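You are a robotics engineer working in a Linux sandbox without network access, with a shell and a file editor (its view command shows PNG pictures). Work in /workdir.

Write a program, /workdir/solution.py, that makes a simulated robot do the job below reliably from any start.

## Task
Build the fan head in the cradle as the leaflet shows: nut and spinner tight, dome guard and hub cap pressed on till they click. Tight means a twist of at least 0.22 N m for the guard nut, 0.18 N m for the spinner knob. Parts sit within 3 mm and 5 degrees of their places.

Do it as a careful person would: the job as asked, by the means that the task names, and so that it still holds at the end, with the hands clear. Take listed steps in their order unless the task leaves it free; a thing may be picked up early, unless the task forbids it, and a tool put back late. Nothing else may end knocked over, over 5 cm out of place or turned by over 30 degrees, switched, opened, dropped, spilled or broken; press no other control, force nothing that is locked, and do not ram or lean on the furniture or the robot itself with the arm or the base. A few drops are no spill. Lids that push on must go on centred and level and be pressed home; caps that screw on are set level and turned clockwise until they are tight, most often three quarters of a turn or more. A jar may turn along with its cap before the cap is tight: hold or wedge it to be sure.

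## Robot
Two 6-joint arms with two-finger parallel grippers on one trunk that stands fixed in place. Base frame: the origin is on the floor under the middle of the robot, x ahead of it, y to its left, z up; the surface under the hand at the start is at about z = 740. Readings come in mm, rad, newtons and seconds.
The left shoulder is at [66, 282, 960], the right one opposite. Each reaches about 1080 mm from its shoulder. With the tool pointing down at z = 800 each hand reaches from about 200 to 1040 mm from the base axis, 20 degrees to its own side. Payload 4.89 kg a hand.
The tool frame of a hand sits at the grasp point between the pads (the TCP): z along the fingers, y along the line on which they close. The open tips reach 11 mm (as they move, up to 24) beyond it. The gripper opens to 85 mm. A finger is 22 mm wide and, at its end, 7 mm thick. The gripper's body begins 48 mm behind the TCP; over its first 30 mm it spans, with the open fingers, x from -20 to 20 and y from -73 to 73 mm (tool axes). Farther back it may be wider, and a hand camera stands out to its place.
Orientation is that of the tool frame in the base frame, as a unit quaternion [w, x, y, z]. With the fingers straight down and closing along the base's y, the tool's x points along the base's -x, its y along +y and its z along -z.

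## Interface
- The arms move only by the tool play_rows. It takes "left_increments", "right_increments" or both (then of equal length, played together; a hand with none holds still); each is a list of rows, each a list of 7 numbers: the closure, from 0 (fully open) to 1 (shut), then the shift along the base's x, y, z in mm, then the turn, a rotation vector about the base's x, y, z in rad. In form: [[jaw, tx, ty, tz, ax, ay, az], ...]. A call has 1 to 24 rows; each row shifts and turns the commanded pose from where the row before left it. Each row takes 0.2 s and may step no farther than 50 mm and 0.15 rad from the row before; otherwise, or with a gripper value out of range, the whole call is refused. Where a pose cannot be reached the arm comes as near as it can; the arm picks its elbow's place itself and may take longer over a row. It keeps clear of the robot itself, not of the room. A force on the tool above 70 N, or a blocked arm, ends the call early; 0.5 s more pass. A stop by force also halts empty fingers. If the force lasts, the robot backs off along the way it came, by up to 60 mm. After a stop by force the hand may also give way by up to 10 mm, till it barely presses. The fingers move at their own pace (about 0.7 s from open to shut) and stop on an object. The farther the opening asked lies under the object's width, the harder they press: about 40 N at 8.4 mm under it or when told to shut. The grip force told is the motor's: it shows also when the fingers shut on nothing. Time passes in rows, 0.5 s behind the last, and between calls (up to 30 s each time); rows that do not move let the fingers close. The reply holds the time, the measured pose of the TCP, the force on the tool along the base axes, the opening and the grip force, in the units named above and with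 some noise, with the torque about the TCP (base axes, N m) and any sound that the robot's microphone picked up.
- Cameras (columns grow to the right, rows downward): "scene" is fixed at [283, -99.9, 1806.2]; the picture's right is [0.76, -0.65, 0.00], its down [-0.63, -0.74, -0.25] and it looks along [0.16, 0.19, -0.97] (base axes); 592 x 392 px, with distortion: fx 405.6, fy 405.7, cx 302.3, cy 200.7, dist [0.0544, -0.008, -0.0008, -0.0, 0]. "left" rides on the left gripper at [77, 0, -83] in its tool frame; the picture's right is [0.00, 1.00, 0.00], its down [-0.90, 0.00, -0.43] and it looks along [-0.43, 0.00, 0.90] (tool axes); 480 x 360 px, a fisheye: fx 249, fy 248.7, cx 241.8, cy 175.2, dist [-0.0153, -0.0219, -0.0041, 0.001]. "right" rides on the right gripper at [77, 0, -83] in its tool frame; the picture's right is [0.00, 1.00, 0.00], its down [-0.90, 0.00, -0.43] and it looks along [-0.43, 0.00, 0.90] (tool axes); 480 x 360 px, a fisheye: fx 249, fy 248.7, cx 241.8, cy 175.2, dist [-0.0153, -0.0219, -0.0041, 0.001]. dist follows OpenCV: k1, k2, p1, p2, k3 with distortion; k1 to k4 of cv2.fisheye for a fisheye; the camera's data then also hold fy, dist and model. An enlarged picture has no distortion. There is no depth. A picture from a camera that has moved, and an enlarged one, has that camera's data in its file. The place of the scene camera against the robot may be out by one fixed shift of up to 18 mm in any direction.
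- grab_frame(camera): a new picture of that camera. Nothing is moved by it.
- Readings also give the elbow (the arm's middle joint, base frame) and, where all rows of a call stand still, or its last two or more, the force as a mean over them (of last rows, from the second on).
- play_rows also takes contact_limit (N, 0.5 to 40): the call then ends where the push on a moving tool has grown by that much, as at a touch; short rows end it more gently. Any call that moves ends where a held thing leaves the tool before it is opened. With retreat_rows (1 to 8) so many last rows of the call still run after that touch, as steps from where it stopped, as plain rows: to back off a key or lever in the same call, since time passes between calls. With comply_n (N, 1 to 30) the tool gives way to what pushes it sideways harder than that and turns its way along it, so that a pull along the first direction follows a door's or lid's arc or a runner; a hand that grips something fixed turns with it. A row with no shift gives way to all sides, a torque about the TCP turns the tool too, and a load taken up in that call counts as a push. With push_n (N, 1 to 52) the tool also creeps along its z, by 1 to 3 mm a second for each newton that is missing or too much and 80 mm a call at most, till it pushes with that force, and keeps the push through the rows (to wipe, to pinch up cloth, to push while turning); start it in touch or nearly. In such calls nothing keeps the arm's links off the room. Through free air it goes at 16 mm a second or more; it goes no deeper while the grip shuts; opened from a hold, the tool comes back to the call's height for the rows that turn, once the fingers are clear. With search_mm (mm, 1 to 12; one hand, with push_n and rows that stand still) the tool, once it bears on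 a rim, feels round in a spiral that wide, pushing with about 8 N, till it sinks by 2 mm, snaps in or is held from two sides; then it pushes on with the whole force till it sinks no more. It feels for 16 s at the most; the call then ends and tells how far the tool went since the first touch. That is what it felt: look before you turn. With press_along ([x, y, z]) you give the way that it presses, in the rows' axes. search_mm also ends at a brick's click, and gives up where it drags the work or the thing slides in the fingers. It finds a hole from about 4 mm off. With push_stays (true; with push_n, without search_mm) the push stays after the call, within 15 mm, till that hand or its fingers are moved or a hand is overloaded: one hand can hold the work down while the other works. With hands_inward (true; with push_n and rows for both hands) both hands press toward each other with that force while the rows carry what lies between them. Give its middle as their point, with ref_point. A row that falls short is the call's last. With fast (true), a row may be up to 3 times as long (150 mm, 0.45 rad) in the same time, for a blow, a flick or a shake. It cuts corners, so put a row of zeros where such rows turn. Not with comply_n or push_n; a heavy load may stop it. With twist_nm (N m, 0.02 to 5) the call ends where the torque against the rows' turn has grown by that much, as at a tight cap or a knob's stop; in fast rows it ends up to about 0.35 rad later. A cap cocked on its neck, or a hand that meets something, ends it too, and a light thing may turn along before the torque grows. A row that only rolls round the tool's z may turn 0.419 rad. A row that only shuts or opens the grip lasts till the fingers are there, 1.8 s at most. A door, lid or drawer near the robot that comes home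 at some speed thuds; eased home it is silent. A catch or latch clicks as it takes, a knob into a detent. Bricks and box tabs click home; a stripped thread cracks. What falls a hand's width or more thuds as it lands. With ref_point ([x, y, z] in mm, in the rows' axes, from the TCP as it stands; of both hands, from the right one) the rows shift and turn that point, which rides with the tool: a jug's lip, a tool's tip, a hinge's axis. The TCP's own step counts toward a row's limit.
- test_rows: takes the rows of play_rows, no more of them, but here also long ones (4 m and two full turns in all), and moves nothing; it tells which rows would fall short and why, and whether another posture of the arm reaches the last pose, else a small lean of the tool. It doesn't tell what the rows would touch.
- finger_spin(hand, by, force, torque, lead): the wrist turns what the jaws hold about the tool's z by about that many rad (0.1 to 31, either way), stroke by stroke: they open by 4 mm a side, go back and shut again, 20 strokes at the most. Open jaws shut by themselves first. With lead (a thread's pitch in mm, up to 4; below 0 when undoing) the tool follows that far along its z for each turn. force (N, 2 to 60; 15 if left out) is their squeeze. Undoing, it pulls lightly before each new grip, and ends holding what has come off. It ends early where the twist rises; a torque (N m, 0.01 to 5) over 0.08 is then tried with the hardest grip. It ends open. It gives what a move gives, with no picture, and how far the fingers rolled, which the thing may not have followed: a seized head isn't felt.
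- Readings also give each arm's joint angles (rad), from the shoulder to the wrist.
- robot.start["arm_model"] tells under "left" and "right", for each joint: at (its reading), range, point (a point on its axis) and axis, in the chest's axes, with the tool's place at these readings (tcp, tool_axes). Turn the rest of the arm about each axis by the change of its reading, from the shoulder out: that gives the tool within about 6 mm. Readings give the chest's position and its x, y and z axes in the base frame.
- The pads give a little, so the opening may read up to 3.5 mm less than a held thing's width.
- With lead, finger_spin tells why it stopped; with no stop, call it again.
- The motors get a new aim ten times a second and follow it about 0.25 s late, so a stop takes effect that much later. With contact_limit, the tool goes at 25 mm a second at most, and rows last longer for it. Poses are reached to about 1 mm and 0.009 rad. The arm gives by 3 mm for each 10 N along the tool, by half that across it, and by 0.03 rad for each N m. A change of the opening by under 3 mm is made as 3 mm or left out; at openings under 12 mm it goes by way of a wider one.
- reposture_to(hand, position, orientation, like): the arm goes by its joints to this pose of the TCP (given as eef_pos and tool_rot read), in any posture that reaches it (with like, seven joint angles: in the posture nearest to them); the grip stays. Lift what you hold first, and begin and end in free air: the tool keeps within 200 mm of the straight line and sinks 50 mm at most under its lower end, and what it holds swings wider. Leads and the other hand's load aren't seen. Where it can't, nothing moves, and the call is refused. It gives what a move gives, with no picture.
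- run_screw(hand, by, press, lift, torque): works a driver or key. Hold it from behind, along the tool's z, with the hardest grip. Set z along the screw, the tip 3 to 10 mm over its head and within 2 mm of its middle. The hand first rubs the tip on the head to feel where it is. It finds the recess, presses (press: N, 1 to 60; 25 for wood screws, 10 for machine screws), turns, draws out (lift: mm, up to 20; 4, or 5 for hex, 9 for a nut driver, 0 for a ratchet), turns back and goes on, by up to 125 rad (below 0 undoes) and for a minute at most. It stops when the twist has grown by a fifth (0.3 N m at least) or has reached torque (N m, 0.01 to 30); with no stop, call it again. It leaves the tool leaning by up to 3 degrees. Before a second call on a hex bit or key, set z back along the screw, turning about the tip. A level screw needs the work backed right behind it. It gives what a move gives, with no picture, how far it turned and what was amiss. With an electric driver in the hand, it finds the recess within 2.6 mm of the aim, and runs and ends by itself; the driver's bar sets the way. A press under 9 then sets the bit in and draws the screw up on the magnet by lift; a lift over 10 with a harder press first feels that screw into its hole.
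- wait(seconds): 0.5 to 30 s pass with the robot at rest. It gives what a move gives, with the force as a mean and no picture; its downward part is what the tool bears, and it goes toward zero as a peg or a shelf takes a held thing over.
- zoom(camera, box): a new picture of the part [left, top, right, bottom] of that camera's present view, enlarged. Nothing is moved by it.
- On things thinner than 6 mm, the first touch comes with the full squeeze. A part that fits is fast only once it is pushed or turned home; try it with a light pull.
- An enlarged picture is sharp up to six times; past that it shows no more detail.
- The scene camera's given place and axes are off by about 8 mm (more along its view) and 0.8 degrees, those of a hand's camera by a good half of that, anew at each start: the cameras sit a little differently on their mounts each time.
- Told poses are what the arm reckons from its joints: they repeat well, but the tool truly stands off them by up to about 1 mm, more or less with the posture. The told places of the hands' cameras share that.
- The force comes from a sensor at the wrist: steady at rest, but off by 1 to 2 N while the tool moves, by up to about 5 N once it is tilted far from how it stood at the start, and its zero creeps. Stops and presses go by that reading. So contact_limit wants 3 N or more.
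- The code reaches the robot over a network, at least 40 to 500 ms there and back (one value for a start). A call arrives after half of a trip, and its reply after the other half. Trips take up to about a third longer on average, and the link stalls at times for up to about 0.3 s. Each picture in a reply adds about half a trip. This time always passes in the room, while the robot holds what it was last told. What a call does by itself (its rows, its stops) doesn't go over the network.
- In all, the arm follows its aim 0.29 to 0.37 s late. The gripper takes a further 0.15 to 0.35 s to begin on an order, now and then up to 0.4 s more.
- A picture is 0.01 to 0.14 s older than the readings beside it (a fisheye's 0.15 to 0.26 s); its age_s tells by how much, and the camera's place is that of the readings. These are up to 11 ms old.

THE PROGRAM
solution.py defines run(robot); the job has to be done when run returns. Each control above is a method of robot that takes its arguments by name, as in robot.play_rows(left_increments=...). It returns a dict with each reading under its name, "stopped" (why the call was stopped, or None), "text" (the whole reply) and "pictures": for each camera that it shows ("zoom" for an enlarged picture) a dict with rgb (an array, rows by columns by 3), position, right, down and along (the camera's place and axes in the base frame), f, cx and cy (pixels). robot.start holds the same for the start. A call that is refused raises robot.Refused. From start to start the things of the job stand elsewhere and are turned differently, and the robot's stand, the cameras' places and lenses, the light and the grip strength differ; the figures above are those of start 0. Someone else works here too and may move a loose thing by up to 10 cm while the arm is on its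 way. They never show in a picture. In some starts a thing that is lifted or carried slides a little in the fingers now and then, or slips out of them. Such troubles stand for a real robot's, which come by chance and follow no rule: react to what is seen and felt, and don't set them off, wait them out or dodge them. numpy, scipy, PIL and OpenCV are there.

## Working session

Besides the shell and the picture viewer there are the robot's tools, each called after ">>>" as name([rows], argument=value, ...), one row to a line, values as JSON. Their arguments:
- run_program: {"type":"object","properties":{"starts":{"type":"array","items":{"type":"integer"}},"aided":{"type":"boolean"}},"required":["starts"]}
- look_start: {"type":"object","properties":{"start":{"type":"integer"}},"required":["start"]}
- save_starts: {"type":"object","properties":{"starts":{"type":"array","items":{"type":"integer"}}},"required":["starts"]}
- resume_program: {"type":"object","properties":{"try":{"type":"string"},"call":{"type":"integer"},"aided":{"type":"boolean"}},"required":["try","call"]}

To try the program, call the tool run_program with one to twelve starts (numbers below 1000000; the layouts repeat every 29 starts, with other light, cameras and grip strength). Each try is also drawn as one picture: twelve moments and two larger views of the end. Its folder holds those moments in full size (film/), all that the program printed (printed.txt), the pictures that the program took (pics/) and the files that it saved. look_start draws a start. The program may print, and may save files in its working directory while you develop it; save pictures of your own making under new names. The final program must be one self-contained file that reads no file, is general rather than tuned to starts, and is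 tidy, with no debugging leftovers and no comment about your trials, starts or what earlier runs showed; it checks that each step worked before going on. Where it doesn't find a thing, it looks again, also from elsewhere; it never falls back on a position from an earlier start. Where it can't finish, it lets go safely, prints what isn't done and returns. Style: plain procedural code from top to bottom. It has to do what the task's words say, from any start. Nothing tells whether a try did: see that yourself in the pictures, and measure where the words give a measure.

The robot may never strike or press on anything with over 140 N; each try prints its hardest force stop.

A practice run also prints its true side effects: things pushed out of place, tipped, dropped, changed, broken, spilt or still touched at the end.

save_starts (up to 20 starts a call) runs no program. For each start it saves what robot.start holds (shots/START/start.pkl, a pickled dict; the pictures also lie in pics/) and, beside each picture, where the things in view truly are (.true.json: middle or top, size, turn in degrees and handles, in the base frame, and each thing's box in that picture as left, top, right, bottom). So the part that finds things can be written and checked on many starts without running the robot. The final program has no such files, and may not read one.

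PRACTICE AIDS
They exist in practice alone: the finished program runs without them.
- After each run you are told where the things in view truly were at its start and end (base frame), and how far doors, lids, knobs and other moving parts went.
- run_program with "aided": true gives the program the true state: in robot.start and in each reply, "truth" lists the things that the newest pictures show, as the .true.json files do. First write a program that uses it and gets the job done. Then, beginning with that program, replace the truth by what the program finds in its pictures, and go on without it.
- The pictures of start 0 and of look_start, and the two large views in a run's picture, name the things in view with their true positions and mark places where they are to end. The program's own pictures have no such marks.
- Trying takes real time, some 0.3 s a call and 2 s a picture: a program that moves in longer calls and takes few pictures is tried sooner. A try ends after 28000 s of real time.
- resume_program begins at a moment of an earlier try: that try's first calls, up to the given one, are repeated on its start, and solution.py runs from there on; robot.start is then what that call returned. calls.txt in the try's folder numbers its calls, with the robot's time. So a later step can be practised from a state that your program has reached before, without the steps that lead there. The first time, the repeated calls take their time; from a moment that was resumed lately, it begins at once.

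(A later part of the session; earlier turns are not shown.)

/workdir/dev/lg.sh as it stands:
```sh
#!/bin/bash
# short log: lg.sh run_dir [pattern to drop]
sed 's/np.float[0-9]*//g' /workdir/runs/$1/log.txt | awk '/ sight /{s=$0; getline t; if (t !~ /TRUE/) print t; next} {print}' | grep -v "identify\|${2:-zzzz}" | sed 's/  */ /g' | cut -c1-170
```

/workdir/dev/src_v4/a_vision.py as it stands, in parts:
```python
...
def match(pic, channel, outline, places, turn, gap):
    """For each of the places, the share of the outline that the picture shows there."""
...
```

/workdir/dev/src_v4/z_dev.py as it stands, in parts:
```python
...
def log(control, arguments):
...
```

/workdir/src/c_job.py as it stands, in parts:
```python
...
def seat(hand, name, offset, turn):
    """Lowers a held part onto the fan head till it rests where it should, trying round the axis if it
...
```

>>> run_program(starts=[41,42,43,44,45,46,47,48,49,50,51,52], aided=true)

```text
start 41: the program ran to its end; ended at 806 s after 251 calls; force stops 0; side effects: none; picture: runs/038_start41/film.png
truly, at the start (base frame, mm): fan motor middle [426.0, 235.0, 797.0], turned -162.0 degrees; bowl guard middle [552.0, 384.0, 759.0], turned -2.0 degrees; fan impeller middle [316.0, -46.0, 754.0], turned -162.0 degrees; guard nut middle [325.0, 174.0, 746.0], turned 10.0 degrees; spinner knob middle [393.0, 370.0, 748.0], turned 69.0 degrees; dome guard middle [542.0, -75.0, 769.0], turned -100.0 degrees; hub cap middle [315.0, -169.0, 746.0], turned -163.0 degrees; blue plug middle [485.0, 621.0, 747.0], turned -90.0 degrees; leaflet middle [801.0, 90.0, 873.0], turned -95.0 degrees; green plug middle [430.0, 621.0, 747.0], turned -90.0 degrees; red plug middle [375.0, 609.0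, 747.0], turned -90.0 degrees; yellow plug middle [320.0, 609.0, 747.0], turned -90.0 degrees
truly, at the end (base frame, mm): fan motor middle [490.0, 120.0, 805.0], turned -178.0 degrees; bowl guard middle [490.0, 120.0, 822.0], turned -73.0 degrees; fan impeller middle [490.0, 120.0, 836.0], turned -161.0 degrees; guard nut middle [490.0, 120.0, 812.0], turned -7.0 degrees; spinner knob middle [490.0, 120.0, 858.0], turned 46.0 degrees; dome guard middle [490.0, 120.0, 862.0], turned -100.0 degrees; hub cap middle [490.0, 120.0, 890.0], turned -164.0 degrees; red plug middle [375.0, 609.0, 747.0], turned -90.0 degrees; green plug middle [430.0, 621.0, 747.0], turned -90.0 degrees; yellow plug middle [320.0, 609.0, 747.0], turned -90.0 degrees; blue plug middle [485.0, 621.0, 747.0], turned -90.0 degrees; leaflet middle [801.0, 90.0, 873.0], turned -95.0 degrees

start 42: the program ran to its end; ended at 853 s after 284 calls; force stops 0; side effects: none; picture: runs/038_start42/film.png
truly, at the start (base frame, mm): fan motor middle [426.0, 252.0, 797.0], turned 91.0 degrees; bowl guard middle [358.0, 502.0, 759.0], turned 176.0 degrees; fan impeller middle [318.0, 116.0, 754.0], turned 80.0 degrees; guard nut middle [546.0, 307.0, 746.0], turned 161.0 degrees; spinner knob middle [304.0, 247.0, 748.0], turned -15.0 degrees; dome guard middle [503.0, -6.0, 769.0], turned -92.0 degrees; hub cap middle [364.0, -129.0, 746.0], turned -28.0 degrees; leaflet middle [776.0, 121.0, 873.0], turned -79.0 degrees; blue plug middle [485.0, 671.0, 747.0], turned -90.0 degrees; green plug middle [430.0, 671.0, 747.0], turned -90.0 degrees; red plug middle [375.0, 659.0, 747.0], turned -90.0 degrees; yellow plug middle [320.0, 659.0, 747.0], turned -90.0 degrees
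truly, at the end (base frame, mm): fan motor middle [490.0, 170.0, 805.0], turned 92.0 degrees; bowl guard middle [490.0, 170.0, 822.0], turned 79.0 degrees; fan impeller middle [490.0, 170.0, 836.0], turned 80.0 degrees; guard nut middle [490.0, 170.0, 812.0], turned -82.0 degrees; spinner knob middle [490.0, 170.0, 858.0], turned -38.0 degrees; dome guard middle [490.0, 170.0, 862.0], turned -92.0 degrees; hub cap middle [490.0, 170.0, 890.0], turned -30.0 degrees; red plug middle [375.0, 659.0, 747.0], turned -90.0 degrees; leaflet middle [776.0, 121.0, 873.0], turned -79.0 degrees; green plug middle [430.0, 671.0, 747.0], turned -90.0 degrees; yellow plug middle [320.0, 659.0, 747.0], turned -90.0 degrees; blue plug middle [485.0, 671.0, 747.0], turned -90.0 degrees

start 43: the program ran to its end; ended at 919 s after 296 calls; force stops 0; side effects: none; picture: runs/038_start43/film.png
truly, at the start (base frame, mm): fan motor middle [312.0, 225.0, 797.0], turned -26.0 degrees; bowl guard middle [533.0, 344.0, 759.0], turned 13.0 degrees; fan impeller middle [314.0, -109.0, 754.0], turned 138.0 degrees; guard nut middle [540.0, 164.0, 746.0], turned 94.0 degrees; spinner knob middle [391.0, 32.0, 748.0], turned 173.0 degrees; dome guard middle [572.0, -138.0, 769.0], turned -84.0 degrees; hub cap middle [311.0, -256.0, 746.0], turned -105.0 degrees; leaflet middle [800.0, 140.0, 873.0], turned -87.0 degrees
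truly, at the end (base frame, mm): fan motor middle [490.0, 70.0, 805.0], turned 2.0 degrees; bowl guard middle [490.0, 69.0, 822.0], turned 12.0 degrees; fan impeller middle [490.0, 70.0, 836.0], turned 139.0 degrees; guard nut middle [490.0, 70.0, 812.0], turned 15.0 degrees; spinner knob middle [490.0, 70.0, 858.0], turned -169.0 degrees; dome guard middle [490.0, 69.0, 862.0], turned -83.0 degrees; hub cap middle [490.0, 69.0, 890.0], turned -105.0 degrees; red plug middle [375.0, 559.0, 747.0], turned -90.0 degrees; green plug middle [430.0, 571.0, 747.0], turned -90.0 degrees; yellow plug middle [320.0, 559.0, 747.0], turned -90.0 degrees; blue plug middle [485.0, 571.0, 747.0], turned -90.0 degrees; leaflet middle [800.0, 140.0, 873.0], turned -87.0 degrees

start 44: the program ran to its end; ended at 1100 s after 484 calls; force stops 0; side effects: none; picture: runs/038_start44/film.png
truly, at the start (base frame, mm): fan motor middle [277.0, 218.0, 797.0], turned 167.0 degrees; bowl guard middle [482.0, 282.0, 759.0], turned 107.0 degrees; fan impeller middle [306.0, -22.0, 754.0], turned -4.0 degrees; guard nut middle [269.0, 384.0, 746.0], turned -137.0 degrees; spinner knob middle [529.0, 105.0, 748.0], turned 73.0 degrees; dome guard middle [510.0, -63.0, 769.0], turned -87.0 degrees; hub cap middle [295.0, -147.0, 746.0], turned -105.0 degrees; leaflet middle [730.0, 204.0, 873.0], turned -85.0 degrees; blue plug middle [435.0, 621.0, 747.0], turned -90.0 degrees; green plug middle [380.0, 621.0, 747.0], turned -90.0 degrees
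truly, at the end (base frame, mm): fan motor middle [440.0, 120.0, 805.0], turned -179.0 degrees; bowl guard middle [440.0, 120.0, 822.0], turned 111.0 degrees; fan impeller middle [440.0, 121.0, 836.0], turned -1.0 degrees; guard nut middle [440.0, 120.0, 812.0], turned -114.0 degrees; spinner knob middle [440.0, 120.0, 858.0], turned 46.0 degrees; dome guard middle [440.0, 120.0, 862.0], turned -87.0 degrees; hub cap middle [440.0, 120.0, 890.0], turned -105.0 degrees; green plug middle [380.0, 621.0, 747.0], turned -90.0 degrees; blue plug middle [435.0, 621.0, 747.0], turned -90.0 degrees; red plug middle [325.0, 609.0, 747.0], turned -90.0 degrees; yellow plug middle [270.0, 609.0, 747.0], turned -90.0 degrees; leaflet middle [730.0, 204.0, 873.0], turned -85.0 degrees

start 45: the program ran to its end; ended at 912 s after 321 calls; force stops 0; side effects: none; picture: runs/038_start45/film.png
truly, at the start (base frame, mm): fan motor middle [709.0, 199.0, 797.0], turned -58.0 degrees; bowl guard middle [704.0, 3.0, 759.0], turned -145.0 degrees; fan impeller middle [447.0, -29.0, 754.0], turned 75.0 degrees; guard nut middle [525.0, 99.0, 746.0], turned 27.0 degrees; spinner knob middle [656.0, 156.0, 748.0], turned 123.0 degrees; dome guard middle [492.0, -265.0, 769.0], turned -140.0 degrees; hub cap middle [653.0, -195.0, 746.0], turned -29.0 degrees; leaflet middle [881.0, -229.0, 873.0], turned -142.0 degrees; yellow plug middle [834.0, 381.0, 747.0], turned -135.0 degrees; red plug middle [873.0, 342.0, 747.0], turned -135.0 degrees; green plug middle [920.0, 312.0, 747.0], turned -135.0 degrees
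truly, at the end (base frame, mm): fan motor middle [608.0, -85.0, 805.0], turned -46.0 degrees; bowl guard middle [609.0, -85.0, 822.0], turned 115.0 degrees; fan impeller middle [609.0, -85.0, 836.0], turned 73.0 degrees; guard nut middle [608.0, -85.0, 812.0], turned -21.0 degrees; spinner knob middle [608.0, -85.0, 858.0], turned 105.0 degrees; dome guard middle [609.0, -85.0, 862.0], turned -144.0 degrees; hub cap middle [609.0, -85.0, 890.0], turned -100.0 degrees; leaflet middle [881.0, -229.0, 873.0], turned -142.0 degrees

start 46: the program ran to its end; ended at 1190 s after 477 calls; force stops 0; side effects: none; picture: runs/038_start46/film.png
truly, at the start (base frame, mm): fan motor middle [362.0, 41.0, 797.0], turned 119.0 degrees; bowl guard middle [569.0, 242.0, 759.0], turned -75.0 degrees; fan impeller middle [382.0, -280.0, 754.0], turned 40.0 degrees; guard nut middle [406.0, 183.0, 746.0], turned 70.0 degrees; spinner knob middle [599.0, -52.0, 748.0], turned -11.0 degrees; dome guard middle [603.0, -276.0, 769.0], turned -91.0 degrees; hub cap middle [687.0, -47.0, 746.0], turned 22.0 degrees; leaflet middle [840.0, -35.0, 873.0], turned -91.0 degrees; blue plug middle [535.0, 471.0, 747.0], turned -90.0 degrees; green plug middle [480.0, 471.0, 747.0], turned -90.0 degrees; red plug middle [425.0, 459.0, 747.0], turned -90.0 degrees
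truly, at the end (base frame, mm): fan motor middle [540.0, -30.0, 805.0], turned 91.0 degrees; bowl guard middle [540.0, -30.0, 822.0], turned -72.0 degrees; fan impeller middle [540.0, -30.0, 836.0], turned 38.0 degrees; guard nut middle [540.0, -30.0, 812.0], turned 53.0 degrees; spinner knob middle [540.0, -30.0, 858.0], turned -66.0 degrees; dome guard middle [540.0, -30.0, 862.0], turned -94.0 degrees; hub cap middle [540.0, -30.0, 890.0], turned 20.0 degrees; leaflet middle [840.0, -35.0, 873.0], turned -91.0 degrees

start 47: the program ran to its end; ended at 915 s after 303 calls; force stops 0; side effects: none; picture: runs/038_start47/film.png
truly, at the start (base frame, mm): fan motor middle [325.0, 260.0, 797.0], turned 8.0 degrees; bowl guard middle [462.0, 257.0, 759.0], turned 5.0 degrees; fan impeller middle [283.0, -149.0, 754.0], turned 89.0 degrees; guard nut middle [420.0, 115.0, 746.0], turned 51.0 degrees; spinner knob middle [336.0, 61.0, 748.0], turned -74.0 degrees; dome guard middle [471.0, -140.0, 769.0], turned -2.0 degrees; hub cap middle [294.0, -263.0, 746.0], turned 117.0 degrees; leaflet middle [733.0, 50.0, 873.0], turned -89.0 degrees
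truly, at the end (base frame, mm): fan motor middle [440.0, 20.0, 805.0], turned 1.0 degrees; bowl guard middle [440.0, 20.0, 822.0], turned -69.0 degrees; fan impeller middle [440.0, 20.0, 836.0], turned 82.0 degrees; guard nut middle [440.0, 20.0, 812.0], turned 158.0 degrees; spinner knob middle [440.0, 20.0, 858.0], turned -104.0 degrees; dome guard middle [440.0, 20.0, 862.0], turned 28.0 degrees; hub cap middle [440.0, 20.0, 890.0], turned 116.0 degrees; green plug middle [380.0, 521.0, 747.0], turned -90.0 degrees; blue plug middle [435.0, 521.0, 747.0], turned -90.0 degrees; red plug middle [325.0, 509.0, 747.0], turned -90.0 degrees; yellow plug middle [270.0, 509.0, 747.0], turned -90.0 degrees; leaflet middle [733.0, 50.0, 873.0], turned -89.0 degrees

start 48: the program ran to its end; ended at 813 s after 255 calls; force stops 0; side effects: none; picture: runs/038_start48/film.png
truly, at the start (base frame, mm): fan motor middle [612.0, 40.0, 797.0], turned 94.0 degrees; bowl guard middle [502.0, 192.0, 759.0], turned -92.0 degrees; fan impeller middle [379.0, -113.0, 754.0], turned 108.0 degrees; guard nut middle [359.0, 356.0, 746.0], turned 17.0 degrees; spinner knob middle [367.0, 301.0, 748.0], turned -80.0 degrees; dome guard middle [601.0, -166.0, 769.0], turned 96.0 degrees; hub cap middle [360.0, 27.0, 746.0], turned -164.0 degrees; leaflet middle [841.0, 113.0, 873.0], turned -100.0 degrees; red plug middle [425.0, 509.0, 747.0], turned -90.0 degrees; blue plug middle [535.0, 521.0, 747.0], turned -90.0 degrees; green plug middle [480.0, 521.0, 747.0], turned -90.0 degrees
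truly, at the end (base frame, mm): fan motor middle [540.0, 20.0, 805.0], turned 92.0 degrees; bowl guard middle [540.0, 20.0, 822.0], turned -163.0 degrees; fan impeller middle [540.0, 20.0, 836.0], turned 108.0 degrees; guard nut middle [540.0, 20.0, 812.0], turned 29.0 degrees; spinner knob middle [540.0, 20.0, 858.0], turned -103.0 degrees; dome guard middle [540.0, 20.0, 862.0], turned 96.0 degrees; hub cap middle [540.0, 20.0, 890.0], turned -164.0 degrees; leaflet middle [841.0, 113.0, 873.0], turned -100.0 degrees

start 49: the program ran to its end; ended at 906 s after 276 calls; force stops 0; side effects: none; picture: runs/038_start49/film.png
truly, at the start (base frame, mm): fan motor middle [408.0, 216.0, 797.0], turned -6.0 degrees; bowl guard middle [609.0, 301.0, 759.0], turned -2.0 degrees; fan impeller middle [414.0, 58.0, 754.0], turned -156.0 degrees; guard nut middle [406.0, 378.0, 746.0], turned 78.0 degrees; spinner knob middle [599.0, 8.0, 748.0], turned 122.0 degrees; dome guard middle [562.0, -135.0, 769.0], turned -93.0 degrees; hub cap middle [385.0, -187.0, 746.0], turned 128.0 degrees; leaflet middle [868.0, 109.0, 873.0], turned -93.0 degrees; blue plug middle [535.0, 571.0, 747.0], turned -90.0 degrees; green plug middle [480.0, 571.0, 747.0], turned -90.0 degrees; red plug middle [425.0, 559.0, 747.0], turned -90.0 degrees
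truly, at the end (base frame, mm): fan motor middle [540.0, 70.0, 805.0], turned 2.0 degrees; bowl guard middle [540.0, 70.0, 822.0], turned -2.0 degrees; fan impeller middle [540.0, 70.0, 836.0], turned -156.0 degrees; guard nut middle [540.0, 70.0, 812.0], turned 62.0 degrees; spinner knob middle [540.0, 70.0, 858.0], turned 122.0 degrees; dome guard middle [540.0, 70.0, 862.0], turned -93.0 degrees; hub cap middle [540.0, 70.0, 890.0], turned 128.0 degrees; red plug middle [425.0, 559.0, 747.0], turned -90.0 degrees; yellow plug middle [370.0, 559.0, 747.0], turned -90.0 degrees; green plug middle [480.0, 571.0, 747.0], turned -90.0 degrees; blue plug middle [535.0, 571.0, 747.0], turned -90.0 degrees; leaflet middle [868.0, 109.0, 873.0], turned -93.0 degrees

start 50: the program ran to its end; ended at 1142 s after 434 calls; force stops 0; side effects: none; picture: runs/038_start50/film.png
truly, at the start (base frame, mm): fan motor middle [580.0, 51.0, 797.0], turned 62.0 degrees; bowl guard middle [539.0, 353.0, 759.0], turned -3.0 degrees; fan impeller middle [355.0, 146.0, 754.0], turned 72.0 degrees; guard nut middle [323.0, 290.0, 746.0], turned 16.0 degrees; spinner knob middle [538.0, 185.0, 748.0], turned -76.0 degrees; dome guard middle [523.0, -99.0, 769.0], turned -94.0 degrees; hub cap middle [355.0, -209.0, 746.0], turned 78.0 degrees; leaflet middle [814.0, 74.0, 873.0], turned -89.0 degrees; blue plug middle [485.0, 571.0, 747.0], turned -90.0 degrees; green plug middle [430.0, 571.0, 747.0], turned -90.0 degrees; red plug middle [375.0, 559.0, 747.0], turned -90.0 degrees
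truly, at the end (base frame, mm): fan motor middle [490.0, 70.0, 805.0], turned 91.0 degrees; bowl guard middle [490.0, 70.0, 822.0], turned -11.0 degrees; fan impeller middle [490.0, 71.0, 836.0], turned 72.0 degrees; guard nut middle [490.0, 70.0, 812.0], turned -2.0 degrees; spinner knob middle [490.0, 70.0, 858.0], turned -74.0 degrees; dome guard middle [490.0, 70.0, 862.0], turned -104.0 degrees; hub cap middle [490.0, 70.0, 890.0], turned 79.0 degrees; red plug middle [375.0, 559.0, 747.0], turned -90.0 degrees; green plug middle [430.0, 571.0, 747.0], turned -90.0 degrees; yellow plug middle [320.0, 559.0, 747.0], turned -90.0 degrees; blue plug middle [485.0, 571.0, 747.0], turned -90.0 degrees; leaflet middle [814.0, 74.0, 873.0], turned -89.0 degrees

start 51: the program ran to its end; ended at 908 s after 327 calls; force stops 0; side effects: none; picture: runs/038_start51/film.png
truly, at the start (base frame, mm): fan motor middle [579.0, 152.0, 797.0], turned 179.0 degrees; bowl guard middle [515.0, 284.0, 759.0], turned 2.0 degrees; fan impeller middle [425.0, 60.0, 754.0], turned -43.0 degrees; guard nut middle [389.0, 256.0, 746.0], turned 6.0 degrees; spinner knob middle [417.0, -278.0, 748.0], turned 168.0 degrees; dome guard middle [615.0, -155.0, 769.0], turned -96.0 degrees; hub cap middle [431.0, -216.0, 746.0], turned -10.0 degrees; leaflet middle [836.0, 35.0, 873.0], turned -86.0 degrees
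truly, at the end (base frame, mm): fan motor middle [540.0, 20.0, 805.0], turned -179.0 degrees; bowl guard middle [540.0, 20.0, 822.0], turned 4.0 degrees; fan impeller middle [541.0, 20.0, 836.0], turned -40.0 degrees; guard nut middle [540.0, 20.0, 812.0], turned -12.0 degrees; spinner knob middle [540.0, 20.0, 858.0], turned 116.0 degrees; dome guard middle [540.0, 20.0, 862.0], turned -101.0 degrees; hub cap middle [540.0, 20.0, 892.0], turned -3.0 degrees; red plug middle [425.0, 509.0, 747.0], turned -90.0 degrees; yellow plug middle [370.0, 509.0, 747.0], turned -90.0 degrees; green plug middle [480.0, 521.0, 747.0], turned -90.0 degrees; blue plug middle [535.0, 521.0, 747.0], turned -90.0 degrees; leaflet middle [836.0, 35.0, 873.0], turned -86.0 degrees

start 52: the program ran to its end; ended at 973 s after 484 calls; force stops 0; side effects: none; picture: runs/038_start52/film.png
truly, at the start (base frame, mm): fan motor middle [350.0, 209.0, 797.0], turned 1.0 degrees; bowl guard middle [562.0, 411.0, 759.0], turned -84.0 degrees; fan impeller middle [281.0, 43.0, 754.0], turned -172.0 degrees; guard nut middle [251.0, 440.0, 746.0], turned -106.0 degrees; spinner knob middle [568.0, 152.0, 748.0], turned -130.0 degrees; dome guard middle [463.0, -32.0, 769.0], turned 88.0 degrees; hub cap middle [285.0, -158.0, 746.0], turned 23.0 degrees; leaflet middle [739.0, 6.0, 873.0], turned -94.0 degrees; blue plug middle [435.0, 621.0, 747.0], turned -90.0 degrees; green plug middle [380.0, 621.0, 747.0], turned -90.0 degrees; red plug middle [325.0, 609.0, 747.0], turned -90.0 degrees; yellow plug middle [270.0, 609.0, 747.0], turned -90.0 degrees
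truly, at the end (base frame, mm): fan motor middle [440.0, 120.0, 805.0], turned 1.0 degrees; bowl guard middle [440.0, 120.0, 822.0], turned -83.0 degrees; fan impeller middle [441.0, 120.0, 836.0], turned -173.0 degrees; guard nut middle [440.0, 120.0, 812.0], turned -125.0 degrees; spinner knob middle [440.0, 120.0, 858.0], turned -145.0 degrees; dome guard middle [440.0, 120.0, 862.0], turned 126.0 degrees; hub cap middle [440.0, 120.0, 890.0], turned 23.0 degrees; green plug middle [380.0, 621.0, 747.0], turned -90.0 degrees; blue plug middle [435.0, 621.0, 747.0], turned -90.0 degrees; red plug middle [325.0, 609.0, 747.0], turned -90.0 degrees; yellow plug middle [270.0, 609.0, 747.0], turned -90.0 degrees; leaflet middle [739.0, 6.0, 873.0], turned -94.0 degrees
```

```bash
cd /workdir && cp -r src dev/src_v5 && for d in runs/038_*; do echo "== $d"; sed 's/np.float[0-9]*//g' $d/log.txt | grep "SLIPPED\|MISSED\|STOPPED\|locate\|press\|END" | sed 's/  */ /g' | cut -c1-140; done; dev/lg.sh 038_start51 | tail -32
```

```text
== runs/038_start41
[ 742.6] press 20 None [490. 120.1 908.7 0. 0. 0. ] [-1.5, -0.4, 19.3]
[ 745.0] press 32 snap [489.5 120.2 908. 0. -0. 0. ] [-4.3, -1.8, 32.3]
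[ 798.3] press 20 snap [489.8 120.1 920.6 -0. 0. 0. ] [-2.3, -2.8, 19.1]
[ 806.3] END ['motor', 'bowl guard', 'guard nut', 'impeller', 'spinner knob', 'dome guard', 'hub cap'] 12.35
== runs/038_start42
[ 204.8] MISSED guard nut False [-0.22 0.3 24.47 0. 0. 0. ] 56.3
[ 792.4] press 20 snap [488.7 170.1 908. -0. 0. -0.01] [-3.6, -3.9, 19.7]
[ 845.0] press 20 snap [488.3 170.9 919.3 0. -0.01 0. ] [-1.2, -1.1, 17.5]
[ 852.9] END ['motor', 'bowl guard', 'guard nut', 'impeller', 'spinner knob', 'dome guard', 'hub cap'] 18.87
== runs/038_start43
[ 851.4] press 20 snap [490.7 70.5 909. -0. 0. -0. ] [-2.3, -2.1, 18.0]
[ 909.8] press 20 snap [491.5 70.9 921.1 0. -0. 0. ] [-1.9, -1.0, 19.4]
[ 918.9] END ['motor', 'bowl guard', 'guard nut', 'impeller', 'spinner knob', 'dome guard', 'hub cap'] 13.48
== runs/038_start44
[ 310.2] MISSED guard nut False [10.12 -0.37 23.66 0. 0. 0. ] 55.9
[ 401.1] MISSED guard nut False [ 0.28 0.28 24.67 0. 0. -0. ] 55.9
[1028.4] press 20 None [440. 120.9 908.9 0. -0. 0. ] [-1.5, -2.4, 19.7]
[1031.0] press 32 snap [440.3 120.9 907.8 -0. -0. 0. ] [-2.0, -5.2, 33.0]
[1089.9] press 20 snap [438.9 120.4 920.3 -0. -0.01 0. ] [-2.3, -3.1, 20.1]
[1099.4] END ['motor', 'bowl guard', 'guard nut', 'impeller', 'spinner knob', 'dome guard', 'hub cap'] 22.21
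== runs/038_start45
[ 265.7] SLIPPED guard nut [559.23 21.94 883. ]
[ 852.8] press 20 None [607.9 -84.4 908.5 -0. -0. -0. ] [-2.9, -1.9, 19.9]
[ 855.1] press 32 snap [607.6 -84.1 907.4 -0. -0.01 -0. ] [-6.1, -3.5, 33.7]
[ 904.7] press 20 snap [607.9 -85.2 919.8 -0. -0.01 0. ] [-3.1, -2.6, 20.5]
[ 912.4] END ['motor', 'bowl guard', 'guard nut', 'impeller', 'spinner knob', 'dome guard', 'hub cap'] 20.19
== runs/038_start46
[ 204.4] MISSED hub cap True [-0.41 0.26 -0.32 0. -0. 0. ] 52.4
[ 315.7] SLIPPED motor [540.76 -28.18 792.2 ]
[1124.1] press 20 None [539.8 -29. 908.7 0. -0. 0. ] [-3.4, -1.6, 20.4]
[1127.1] press 32 snap [539.8 -29.1 907.5 -0. -0. -0. ] [-5.8, -3.8, 29.6]
[1182.5] press 20 snap [540.2 -29. 920.1 -0. -0. -0.01] [-3.1, 3.7, 18.8]
[1190.5] END ['motor', 'bowl guard', 'guard nut', 'impeller', 'spinner knob', 'dome guard', 'hub cap'] 39.96
== runs/038_start47
[ 850.5] press 20 None [440.7 21.3 909.1 -0. -0. -0. ] [-2.1, -2.3, 20.1]
[ 852.9] press 32 snap [440.7 21.1 907.9 -0.01 -0. -0.01] [-4.8, -4.5, 32.4]
[ 907.0] press 20 snap [440.4 21.1 919.8 0. -0.01 0. ] [-2.5, -2.5, 19.2]
[ 915.2] END ['motor', 'bowl guard', 'guard nut', 'impeller', 'spinner knob', 'dome guard', 'hub cap'] 13.34
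== runs/038_start48
[ 742.0] press 20 None [540.8 20.2 909.8 0. -0. 0. ] [-2.6, -1.1, 19.3]
[ 744.5] press 32 snap [540.4 20.7 908.7 -0. -0. -0. ] [-5.9, -2.3, 32.1]
[ 804.4] press 20 snap [540.9 20.1 920.4 0. -0. -0. ] [-3.5, 2.5, 19.0]
[ 813.0] END ['motor', 'bowl guard', 'guard nut', 'impeller', 'spinner knob', 'dome guard', 'hub cap'] 12.35
== runs/038_start49
[ 834.2] press 20 None [540.4 69.4 908.5 0. -0. -0. ] [-0.3, -1.3, 19.2]
[ 836.7] press 32 snap [540.3 69.8 907.4 0. -0. -0. ] [-4.8, -2.2, 31.7]
[ 895.9] press 20 snap [539.8 68.9 920. 0. -0. 0. ] [-3.9, -1.2, 20.0]
[ 905.4] END ['motor', 'bowl guard', 'guard nut', 'impeller', 'spinner knob', 'dome guard', 'hub cap'] 12.46
== runs/038_start50
[ 116.8] MISSED spinner knob False [ 0.04 0.07 28.22 0. -0. 0. ] 42.4
[ 193.2] SLIPPED spinner knob [598.57 201.24 869.9 ]
[ 733.3] SLIPPED impeller [348.86 149.96 752.3 ]
[1077.3] press 20 None [489.1 70.5 908.5 -0. -0. 0. ] [-2.2, -1.0, 19.5]
[1080.5] press 32 snap [489.1 71. 907.1 -0. -0. 0. ] [-4.3, -4.2, 30.3]
[1133.4] press 20 snap [488.9 70.5 919.8 0. -0. 0. ] [-2.7, -3.5, 19.6]
[1141.7] END ['motor', 'bowl guard', 'guard nut', 'impeller', 'spinner knob', 'dome guard', 'hub cap'] 54.49
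== runs/038_start51
[ 431.7] SLIPPED impeller [425.37 60.74 752.3 ]
[ 786.5] press 20 None [540.3 20.2 909.2 0. -0. 0. ] [-4.6, -2.4, 20.3]
[ 788.8] press 32 snap [539.9 20.2 907.8 -0. -0. 0. ] [-6.7, -4.3, 31.3]
[ 813.2] MISSED hub cap False [ 0.32 -0.31 23.98 -0. 0. 0. ] 52.4
[ 900.0] press 20 None [540.3 19.2 921.7 -0. -0.01 -0. ] [-4.9, -2.4, 19.7]
[ 907.9] END ['motor', 'bowl guard', 'guard nut', 'impeller', 'spinner knob', 'dome guard', 'hub cap'] 24.92
== runs/038_start52
[ 254.6] MISSED guard nut False [10.39 -0.22 23.36 -0. 0. -0. ] 56.3
[ 911.0] press 20 None [439.6 121.3 908.1 -0. 0. -0. ] [-1.6, -2.3, 19.7]
[ 913.3] press 32 snap [439.2 121.3 907.1 0. -0. -0. ] [-3.0, -2.2, 31.9]
[ 965.2] press 20 snap [439.3 120.1 919.5 -0. -0. -0. ] [-0.3, -2.7, 19.4]
[ 973.2] END ['motor', 'bowl guard', 'guard nut', 'impeller', 'spinner knob', 'dome guard', 'hub cap'] 24.94
[ 729.6] inspect spinner knob [-0.14 0.06 -0.02] [ 0.05 -0.17] 0.98
 TRUE ([540.0, 20.0], [850.0, 866.0], 'tilt', 0, 'yaw', 116.0)
[ 734.8] grasp dome guard [ 615.02 -155.31 803.96 0. -0. 0. ] room 30.6
[ 755.0] HELD dome guard [ -0.03 1.07 35. 0. -96.11] tool [ 614.9 -155. 950. -0. -0. 0. ] w 43.6
[ 757.1] shares 0.64 0.65 [ 0.16 -0.02 0.28] [0.09 0.02 0.37]
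[ 757.1] in hand dome guard was [ 0.37 0.11 64. ] now [ 0.53 0.08 64.28] tilt [-0.06 0.14] yaw -0.0 at [539.8 19.65 885.42]
 TRUE ([540.0, 20.0], [885.0, 943.0], 'tilt', 0, 'yaw', -96.0)
[ 758.7] HELD dome guard [ 0.33 0.57 37.3 0. -99.54] tool [541.1 19.2 937.3 0.01 -0.01 -0.01] w 43.2
[ 766.4] seat push from [ 0.4 -0.21 96.42]
[ 768.7] seat push from [ 0.6 -0.07 96.12]
[ 771.0] seat push from [ 0.37 -0.07 96.12]
[ 773.3] seat dome guard (0, 0) foot 96.1 of 94 at [ 0.37 0.03 96.12] F [-1.8, -2.1, 11.4]
[ 786.5] press 20 None [540.3 20.2 909.2 0. -0. 0. ] [-4.6, -2.4, 20.3]
[ 788.8] ! play_rows ['heard: snap']
[ 788.8] press 32 snap [539.9 20.2 907.8 -0. -0. 0. ] [-6.7, -4.3, 31.3]
[ 789.7] ! play_rows ['stopped in row 3 (right hand): the held thing left the tool; the commanded pose is now the measured one']
[ 794.5] inspect dome guard [ 0.09 -0.37 0.04] [-0.02 0.05] 0.88
 TRUE ([540.0, 20.0], [833.0, 891.0], 'tilt', 0, 'yaw', -101.0)
[ 800.1] grasp hub cap [ 430.48 -216.49 764.92 0. -0. 0. ] room 16.47
[ 813.2] MOVED hub cap [ 431. -216. 746. 0.] -> [ 510. -277. 746. 0.] [740.0, 752.0]
[ 813.2] MISSED hub cap False [ 0.32 -0.31 23.98 -0. 0. 0. ] 52.4
[ 859.7] grasp hub cap [ 509.5 -277.92 764.92 0. -0. 0. ] room 16.47
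[ 881.5] HELD hub cap [-0.17 0.7 16. 0. -3.23] tool [ 508.8 -277.7 936. 0. -0. 0. ] w 35.6
[ 884.2] shares 0.91 0.87 [-1.05 0.67 -1.04] [-0.84 0.71 -1.37]
[ 884.2] in hand hub cap was [-0.1 -0.34 24.9 ] now [-1.16 0.33 23.86] tilt [0.04 0.03] yaw -0.0 at [541.8 20.63 912.15]
 TRUE ([541.0, 21.0], [914.0, 926.0], 'tilt', 0, 'yaw', -3.0)
[ 889.1] seat hub cap (0, 0) foot 143.6 of 145 at [ 0.8 -0.03 143.65] F [-1.2, -0.1, 3.7]
[ 890.4] ! play_rows ['heard: snap']
[ 900.0] press 20 None [540.3 19.2 921.7 -0. -0.01 -0. ] [-4.9, -2.4, 19.7]
[ 905.7] inspect hub cap [ 0.07 -0.19 0.53] [-0.1 -0.01] 0.9
 TRUE ([540.0, 20.0], [885.0, 898.0], 'tilt', 0, 'yaw', -3.0)
[ 907.9] END ['motor', 'bowl guard', 'guard nut', 'impeller', 'spinner knob', 'dome guard', 'hub cap'] 24.92
```

```bash
cd /workdir && cat > dev/margins.py <<'E'
import re,glob,sys,numpy as np
np.set_printoptions(precision=2,suppress=True,linewidth=200)
ins={};sig={};idn={};seat={};cal=[]
for d in sorted(sum((glob.glob(f'/workdir/runs/{p}') for p in sys.argv[1].split(',')),[])):
    try: L=open(d+'/log.txt').read()
    except: continue
    L=re.sub(r'np\.float\d*','',L)
    for m in re.finditer(r'inspect ([a-z ]+) \[(.*?)\] \[(.*?)\] ([\d.]+)',L):
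        o=np.array(m[2].split(),float);t=np.array(m[3].split(),float)
        ins.setdefault(m[1],[]).append((float(m[4]),np.hypot(*o[:2]),abs(o[2]),np.hypot(*t),d[-11:]))
    for m in re.finditer(r'sight ([a-z ]+) \[(.*?)\] \S+ \[(.*?)\]\n +TRUE \(\[(.*?)\], \[(.*?),.*?tilt\', (\d+)',L):
        p=np.array(m[2].split(),float);s=max(map(float,m[3].split(',')));t=np.array(m[4].split(','),float)
        ok=np.linalg.norm(p[:2]-t)<3 and int(m[6])<4
        sig.setdefault(m[1],[]).append((s,ok,np.linalg.norm(p[:2]-t),int(m[6]),d[-11:]))
    for m in re.finditer(r'identify ([a-z ]+) \(\(?([\d.]+)\)?,.*\[\(?([\d.]*)\)?\]',L):
        idn.setdefault(m[1],[]).append((float(m[2]),float(m[3] or 0),d[-11:]))
    for m in re.finditer(r'seat ([a-z ]+) [\(\[].*?foot ([\d.]+) of (\d+)',L):
        seat.setdefault(m[1],[]).append(float(m[2])-int(m[3]))
    cal+=[float(x) for x in re.findall(r'calibrated \w+ \[.*?\] \S+ ([\d.]+)',L)]
print('calib',len(cal),np.sort(cal)[:5])
for k,v in ins.items():
    a=np.array([x[:4] for x in v]);print('inspect',k,len(a),'share',np.sort(a[:,0])[:3],'off',np.sort(a[:,1])[-3:],'z',np.sort(a[:,2])[-3:],'tilt',np.sort(a[:,3])[-3:])
for k,v in sig.items():
    print('sight',k,len(v),'true min',np.sort([x[0] for x in v if x[1]])[:4],'false max',[(x[0],round(x[2]),x[3]) for x in sorted([x for x in v if not x[1]])[-4:]])
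for k,v in idn.items():
    print('ident',k,len(v),'best min',np.sort([x[0] for x in v])[:4],'2nd max',np.sort([x[1] for x in v])[-3:], 'gap',np.sort([x[0]-x[1] for x in v])[:3])
for k,v in seat.items():
    v=np.sort(v);print('seat',k,len(v),v[:3],np.median(v).round(1),v[v<5][-4:],'caught',(v>=2.5).sum())
E
python3 dev/margins.py '03[1-8]_*'
```

```text
calib 78 [0.86 0.9  0.9  0.91 0.91]
inspect motor 35 share [0.88 0.9  0.9 ] off [0.52 0.58 0.61] z [1.08 1.18 1.24] tilt [0.41 0.42 0.43]
inspect bowl guard 35 share [0.77 0.77 0.78] off [1.31 1.43 1.51] z [0.5  0.51 0.54] tilt [0.27 0.28 0.28]
inspect guard nut 32 share [0.74 0.82 0.82] off [0.62 0.71 0.81] z [0.71 0.86 0.93] tilt [0.72 0.77 1.02]
inspect impeller 34 share [0.88 0.93 0.93] off [0.52 0.65 0.92] z [0.28 0.29 0.33] tilt [0.51 0.64 0.68]
inspect spinner knob 27 share [0.94 0.98 0.98] off [0.53 0.54 0.68] z [0.63 0.77 0.86] tilt [0.41 0.41 0.55]
inspect dome guard 25 share [0.8  0.84 0.84] off [0.85 0.87 0.91] z [0.28 0.32 0.34] tilt [0.2  0.22 0.23]
inspect hub cap 23 share [0.82 0.88 0.88] off [1.01 1.25 1.29] z [1.03 1.26 1.36] tilt [1.61 1.67 1.82]
sight guard nut 236 true min [0.56 0.57 0.59 0.59] false max [(0.94, 1, 180), (0.94, 1, 180), (0.95, 1, 180), (0.95, 1, 180)]
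sight spinner knob 196 true min [0.88 0.88 0.94 0.94] false max [(0.92, 2, 180), (0.94, 1, 180), (0.94, 1, 180), (0.98, 1, 180)]
sight motor 160 true min [0.79 0.88 0.9  0.9 ] false max [(0.75, 2, 10), (0.75, 2, 10), (0.77, 2, 10), (0.77, 2, 10)]
sight bowl guard 146 true min [0.54 0.61 0.64 0.66] false max [(0.18, 68, 0), (0.24, 68, 0), (0.27, 108, 0), (0.3, 34, 0)]
sight impeller 123 true min [0.81 0.84 0.85 0.89] false max [(0.18, 45, 0), (0.22, 75, 0), (0.31, 45, 0)]
sight dome guard 81 true min [0.79 0.8  0.81 0.81] false max []
sight hub cap 135 true min [0.77 0.82 0.83 0.83] false max [(1.0, 0, 180), (1.0, 1, 180), (1.0, 1, 180), (1.0, 1, 180)]
ident dome guard 43 best min [0.22 0.24 0.25 0.33] 2nd max [0.3  0.35 0.37] gap [-0.    0.03  0.03]
ident bowl guard 39 best min [0.97 0.97 0.98 0.98] 2nd max [0.25 0.26 0.27] gap [0.71 0.72 0.72]
ident impeller 40 best min [0.85 0.86 0.86 0.88] 2nd max [0.46 0.47 0.48] gap [0.42 0.43 0.43]
ident motor 40 best min [0.76 0.76 0.85 0.85] 2nd max [0.5  0.51 0.51] gap [0.25 0.35 0.38]
ident guard nut 41 best min [0.59 0.6  0.62 0.67] 2nd max [0.52 0.55 0.58] gap [0.16 0.18 0.2 ]
ident hub cap 40 best min [0.91 0.95 0.95 0.95] 2nd max [0.61 0.62 0.62] gap [0.3  0.35 0.35]
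ident spinner knob 42 best min [0.44 0.45 0.8  0.91] 2nd max [0.62 0.63 0.63] gap [0.06 0.17 0.32]
seat motor 47 [-0.7 -0.4 -0.3] 0.2 [0.6 0.6 0.8 1.8] caught 12
seat bowl guard 36 [-3.  -2.6 -2.5] -1.8 [-1.  -1.  -1.  -0.8] caught 1
seat guard nut 48 [-7.2 -7.  -6.6] -0.9 [-0.3 -0.3 -0.3 -0.2] caught 0
seat impeller 34 [-1.1 -0.7 -0.6] -0.3 [0.  0.2 0.4 0.4] caught 0
seat spinner knob 117 [-1.3 -0.9 -0.6] 10.3 [0.1 0.1 0.2 0.8] caught 90
seat dome guard 25 [-0.1  0.   0. ] 0.2 [0.7 0.7 1.1 2.1] caught 0
seat hub cap 113 [-1.4 -1.3 -0.7] 6.3 [-0.1 -0.1  0.   0.1] caught 90
```

```bash
cd /workdir && for d in runs/0[23][0-9]_*; do [ -f $d/log.txt ] || continue; n=$(grep -c identify $d/log.txt); if [ $n -gt 7 ]; then echo "== $d"; sed 's/np.float[0-9]*//g' $d/log.txt | grep identify | awk '{a[NR]=$0} END{for(i=1;i<=NR;i++) print a[i]}' | python3 -c "
import sys,re
L=[re.match(r'\[ *([\d.]+)\] identify ([a-z ]+) \(\(?([\d.]+)\)?, array\(\[(.*?)\]',l).groups() for l in sys.stdin]
names=[l[1] for l in L]
for l in L:
    if names.count(l[1])>1: print('  ',l[0],l[1],l[2][:4],re.sub(' +',' ',l[3]))
"; fi; done 2>&1 | tail -60
```

```text
== runs/029_start2
   106.0 dome guard 0.97  575.7, -108.9, 740. 
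   106.0 spinner knob 0.96 455.4, 117.7, 740. 
   141.4 spinner knob 0.97 361.2, 154.4, 740. 
   651.2 spinner knob 0.96 414.6, 114. , 740. 
   921.2 dome guard 0.20 551., -31., 740.
   958.0 dome guard 0.19 682.5, 548.9, 740. 
   997.3 dome guard 0.20 213.6, 67.9, 740. 
== runs/029_start4
   88.5 motor 0.98 268.9, 280.3, 740. 
   282.2 motor 0.93 273.8, 277.1, 740. 
== runs/030_start13
   102.7 guard nut 0.92 546.5, 308.8, 740. 
   252.2 guard nut 0.85 588.3, 340.1, 740. 
== runs/030_start19
   102.3 bowl guard 0.99 501.9, 189.2, 740. 
   186.3 bowl guard 0.99 453.6, 156.7, 740. 
== runs/030_start23
   95.5 bowl guard 0.96 562.2, 410. , 740. 
   212.9 bowl guard 0.26 482.2, 200.2, 740. 
   245.2 bowl guard 0.26 504. , 181.3, 740. 
   278.4 bowl guard 0.22 593.1, 718.1, 740. 
== runs/030_start26
   109.8 spinner knob 0.95  446.7, -108.5, 740. 
   615.9 spinner knob 0.95  331., -161., 740.
== runs/030_start27
   109.1 guard nut 0.83 258.1, 125.8, 740. 
   294.5 guard nut 0.85 352.9, 106.6, 740. 
== runs/030_start28
   120.4 spinner knob 0.94 320.8, -40.8, 740. 
   198.4 spinner knob 0.88 363.5, 71. , 740. 
== runs/031_start21
   88.4 impeller 0.93 356.5, 145. , 740. 
   88.4 spinner knob 0.94 538.1, 184. , 740. 
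   442.0 impeller 0.94 324.9, 92.3, 740. 
   491.9 spinner knob 0.79 539.7, 246.1, 740. 
== runs/031_start22
   98.2 motor 0.93 578.9, 151.9, 740. 
   145.2 motor 0.76 554.3, 102.9, 740. 
== runs/034_start3
   107.8 guard nut 0.59 400.6, 194.6, 740. 
   154.7 guard nut 0.78 399.4, 193.6, 740. 
== runs/036_start1
   90.3 spinner knob 0.96 425.9, 82.6, 740. 
   1733.8 spinner knob 0.44 427.8, 460.2, 740. 
   1765.1 spinner knob 0.45 424.7, 462. , 740. 
== runs/036_start4
   88.5 dome guard 0.97  532.1, -134.3, 740. 
   1797.0 dome guard 0.32  536.2, -140.1, 740. 
   1827.6 dome guard 0.21  530.1, -153.7, 740. 
== runs/036_start8
   89.2 dome guard 0.99  542.4, -112.5, 740. 
   1886.2 dome guard 0.23  547.6, -150. , 740. 
   1918.3 dome guard 0.25  546.6, -139.3, 740. 
== runs/037_start3
   107.8 guard nut 0.60 400.2, 191.3, 740. 
   154.6 guard nut 0.78 401.1, 194.2, 740. 
== runs/037_start4
   88.4 hub cap 0.97 411.3, -3.3, 740. 
   2715.3 hub cap 0.91  261.8, -270.2, 740. 
```

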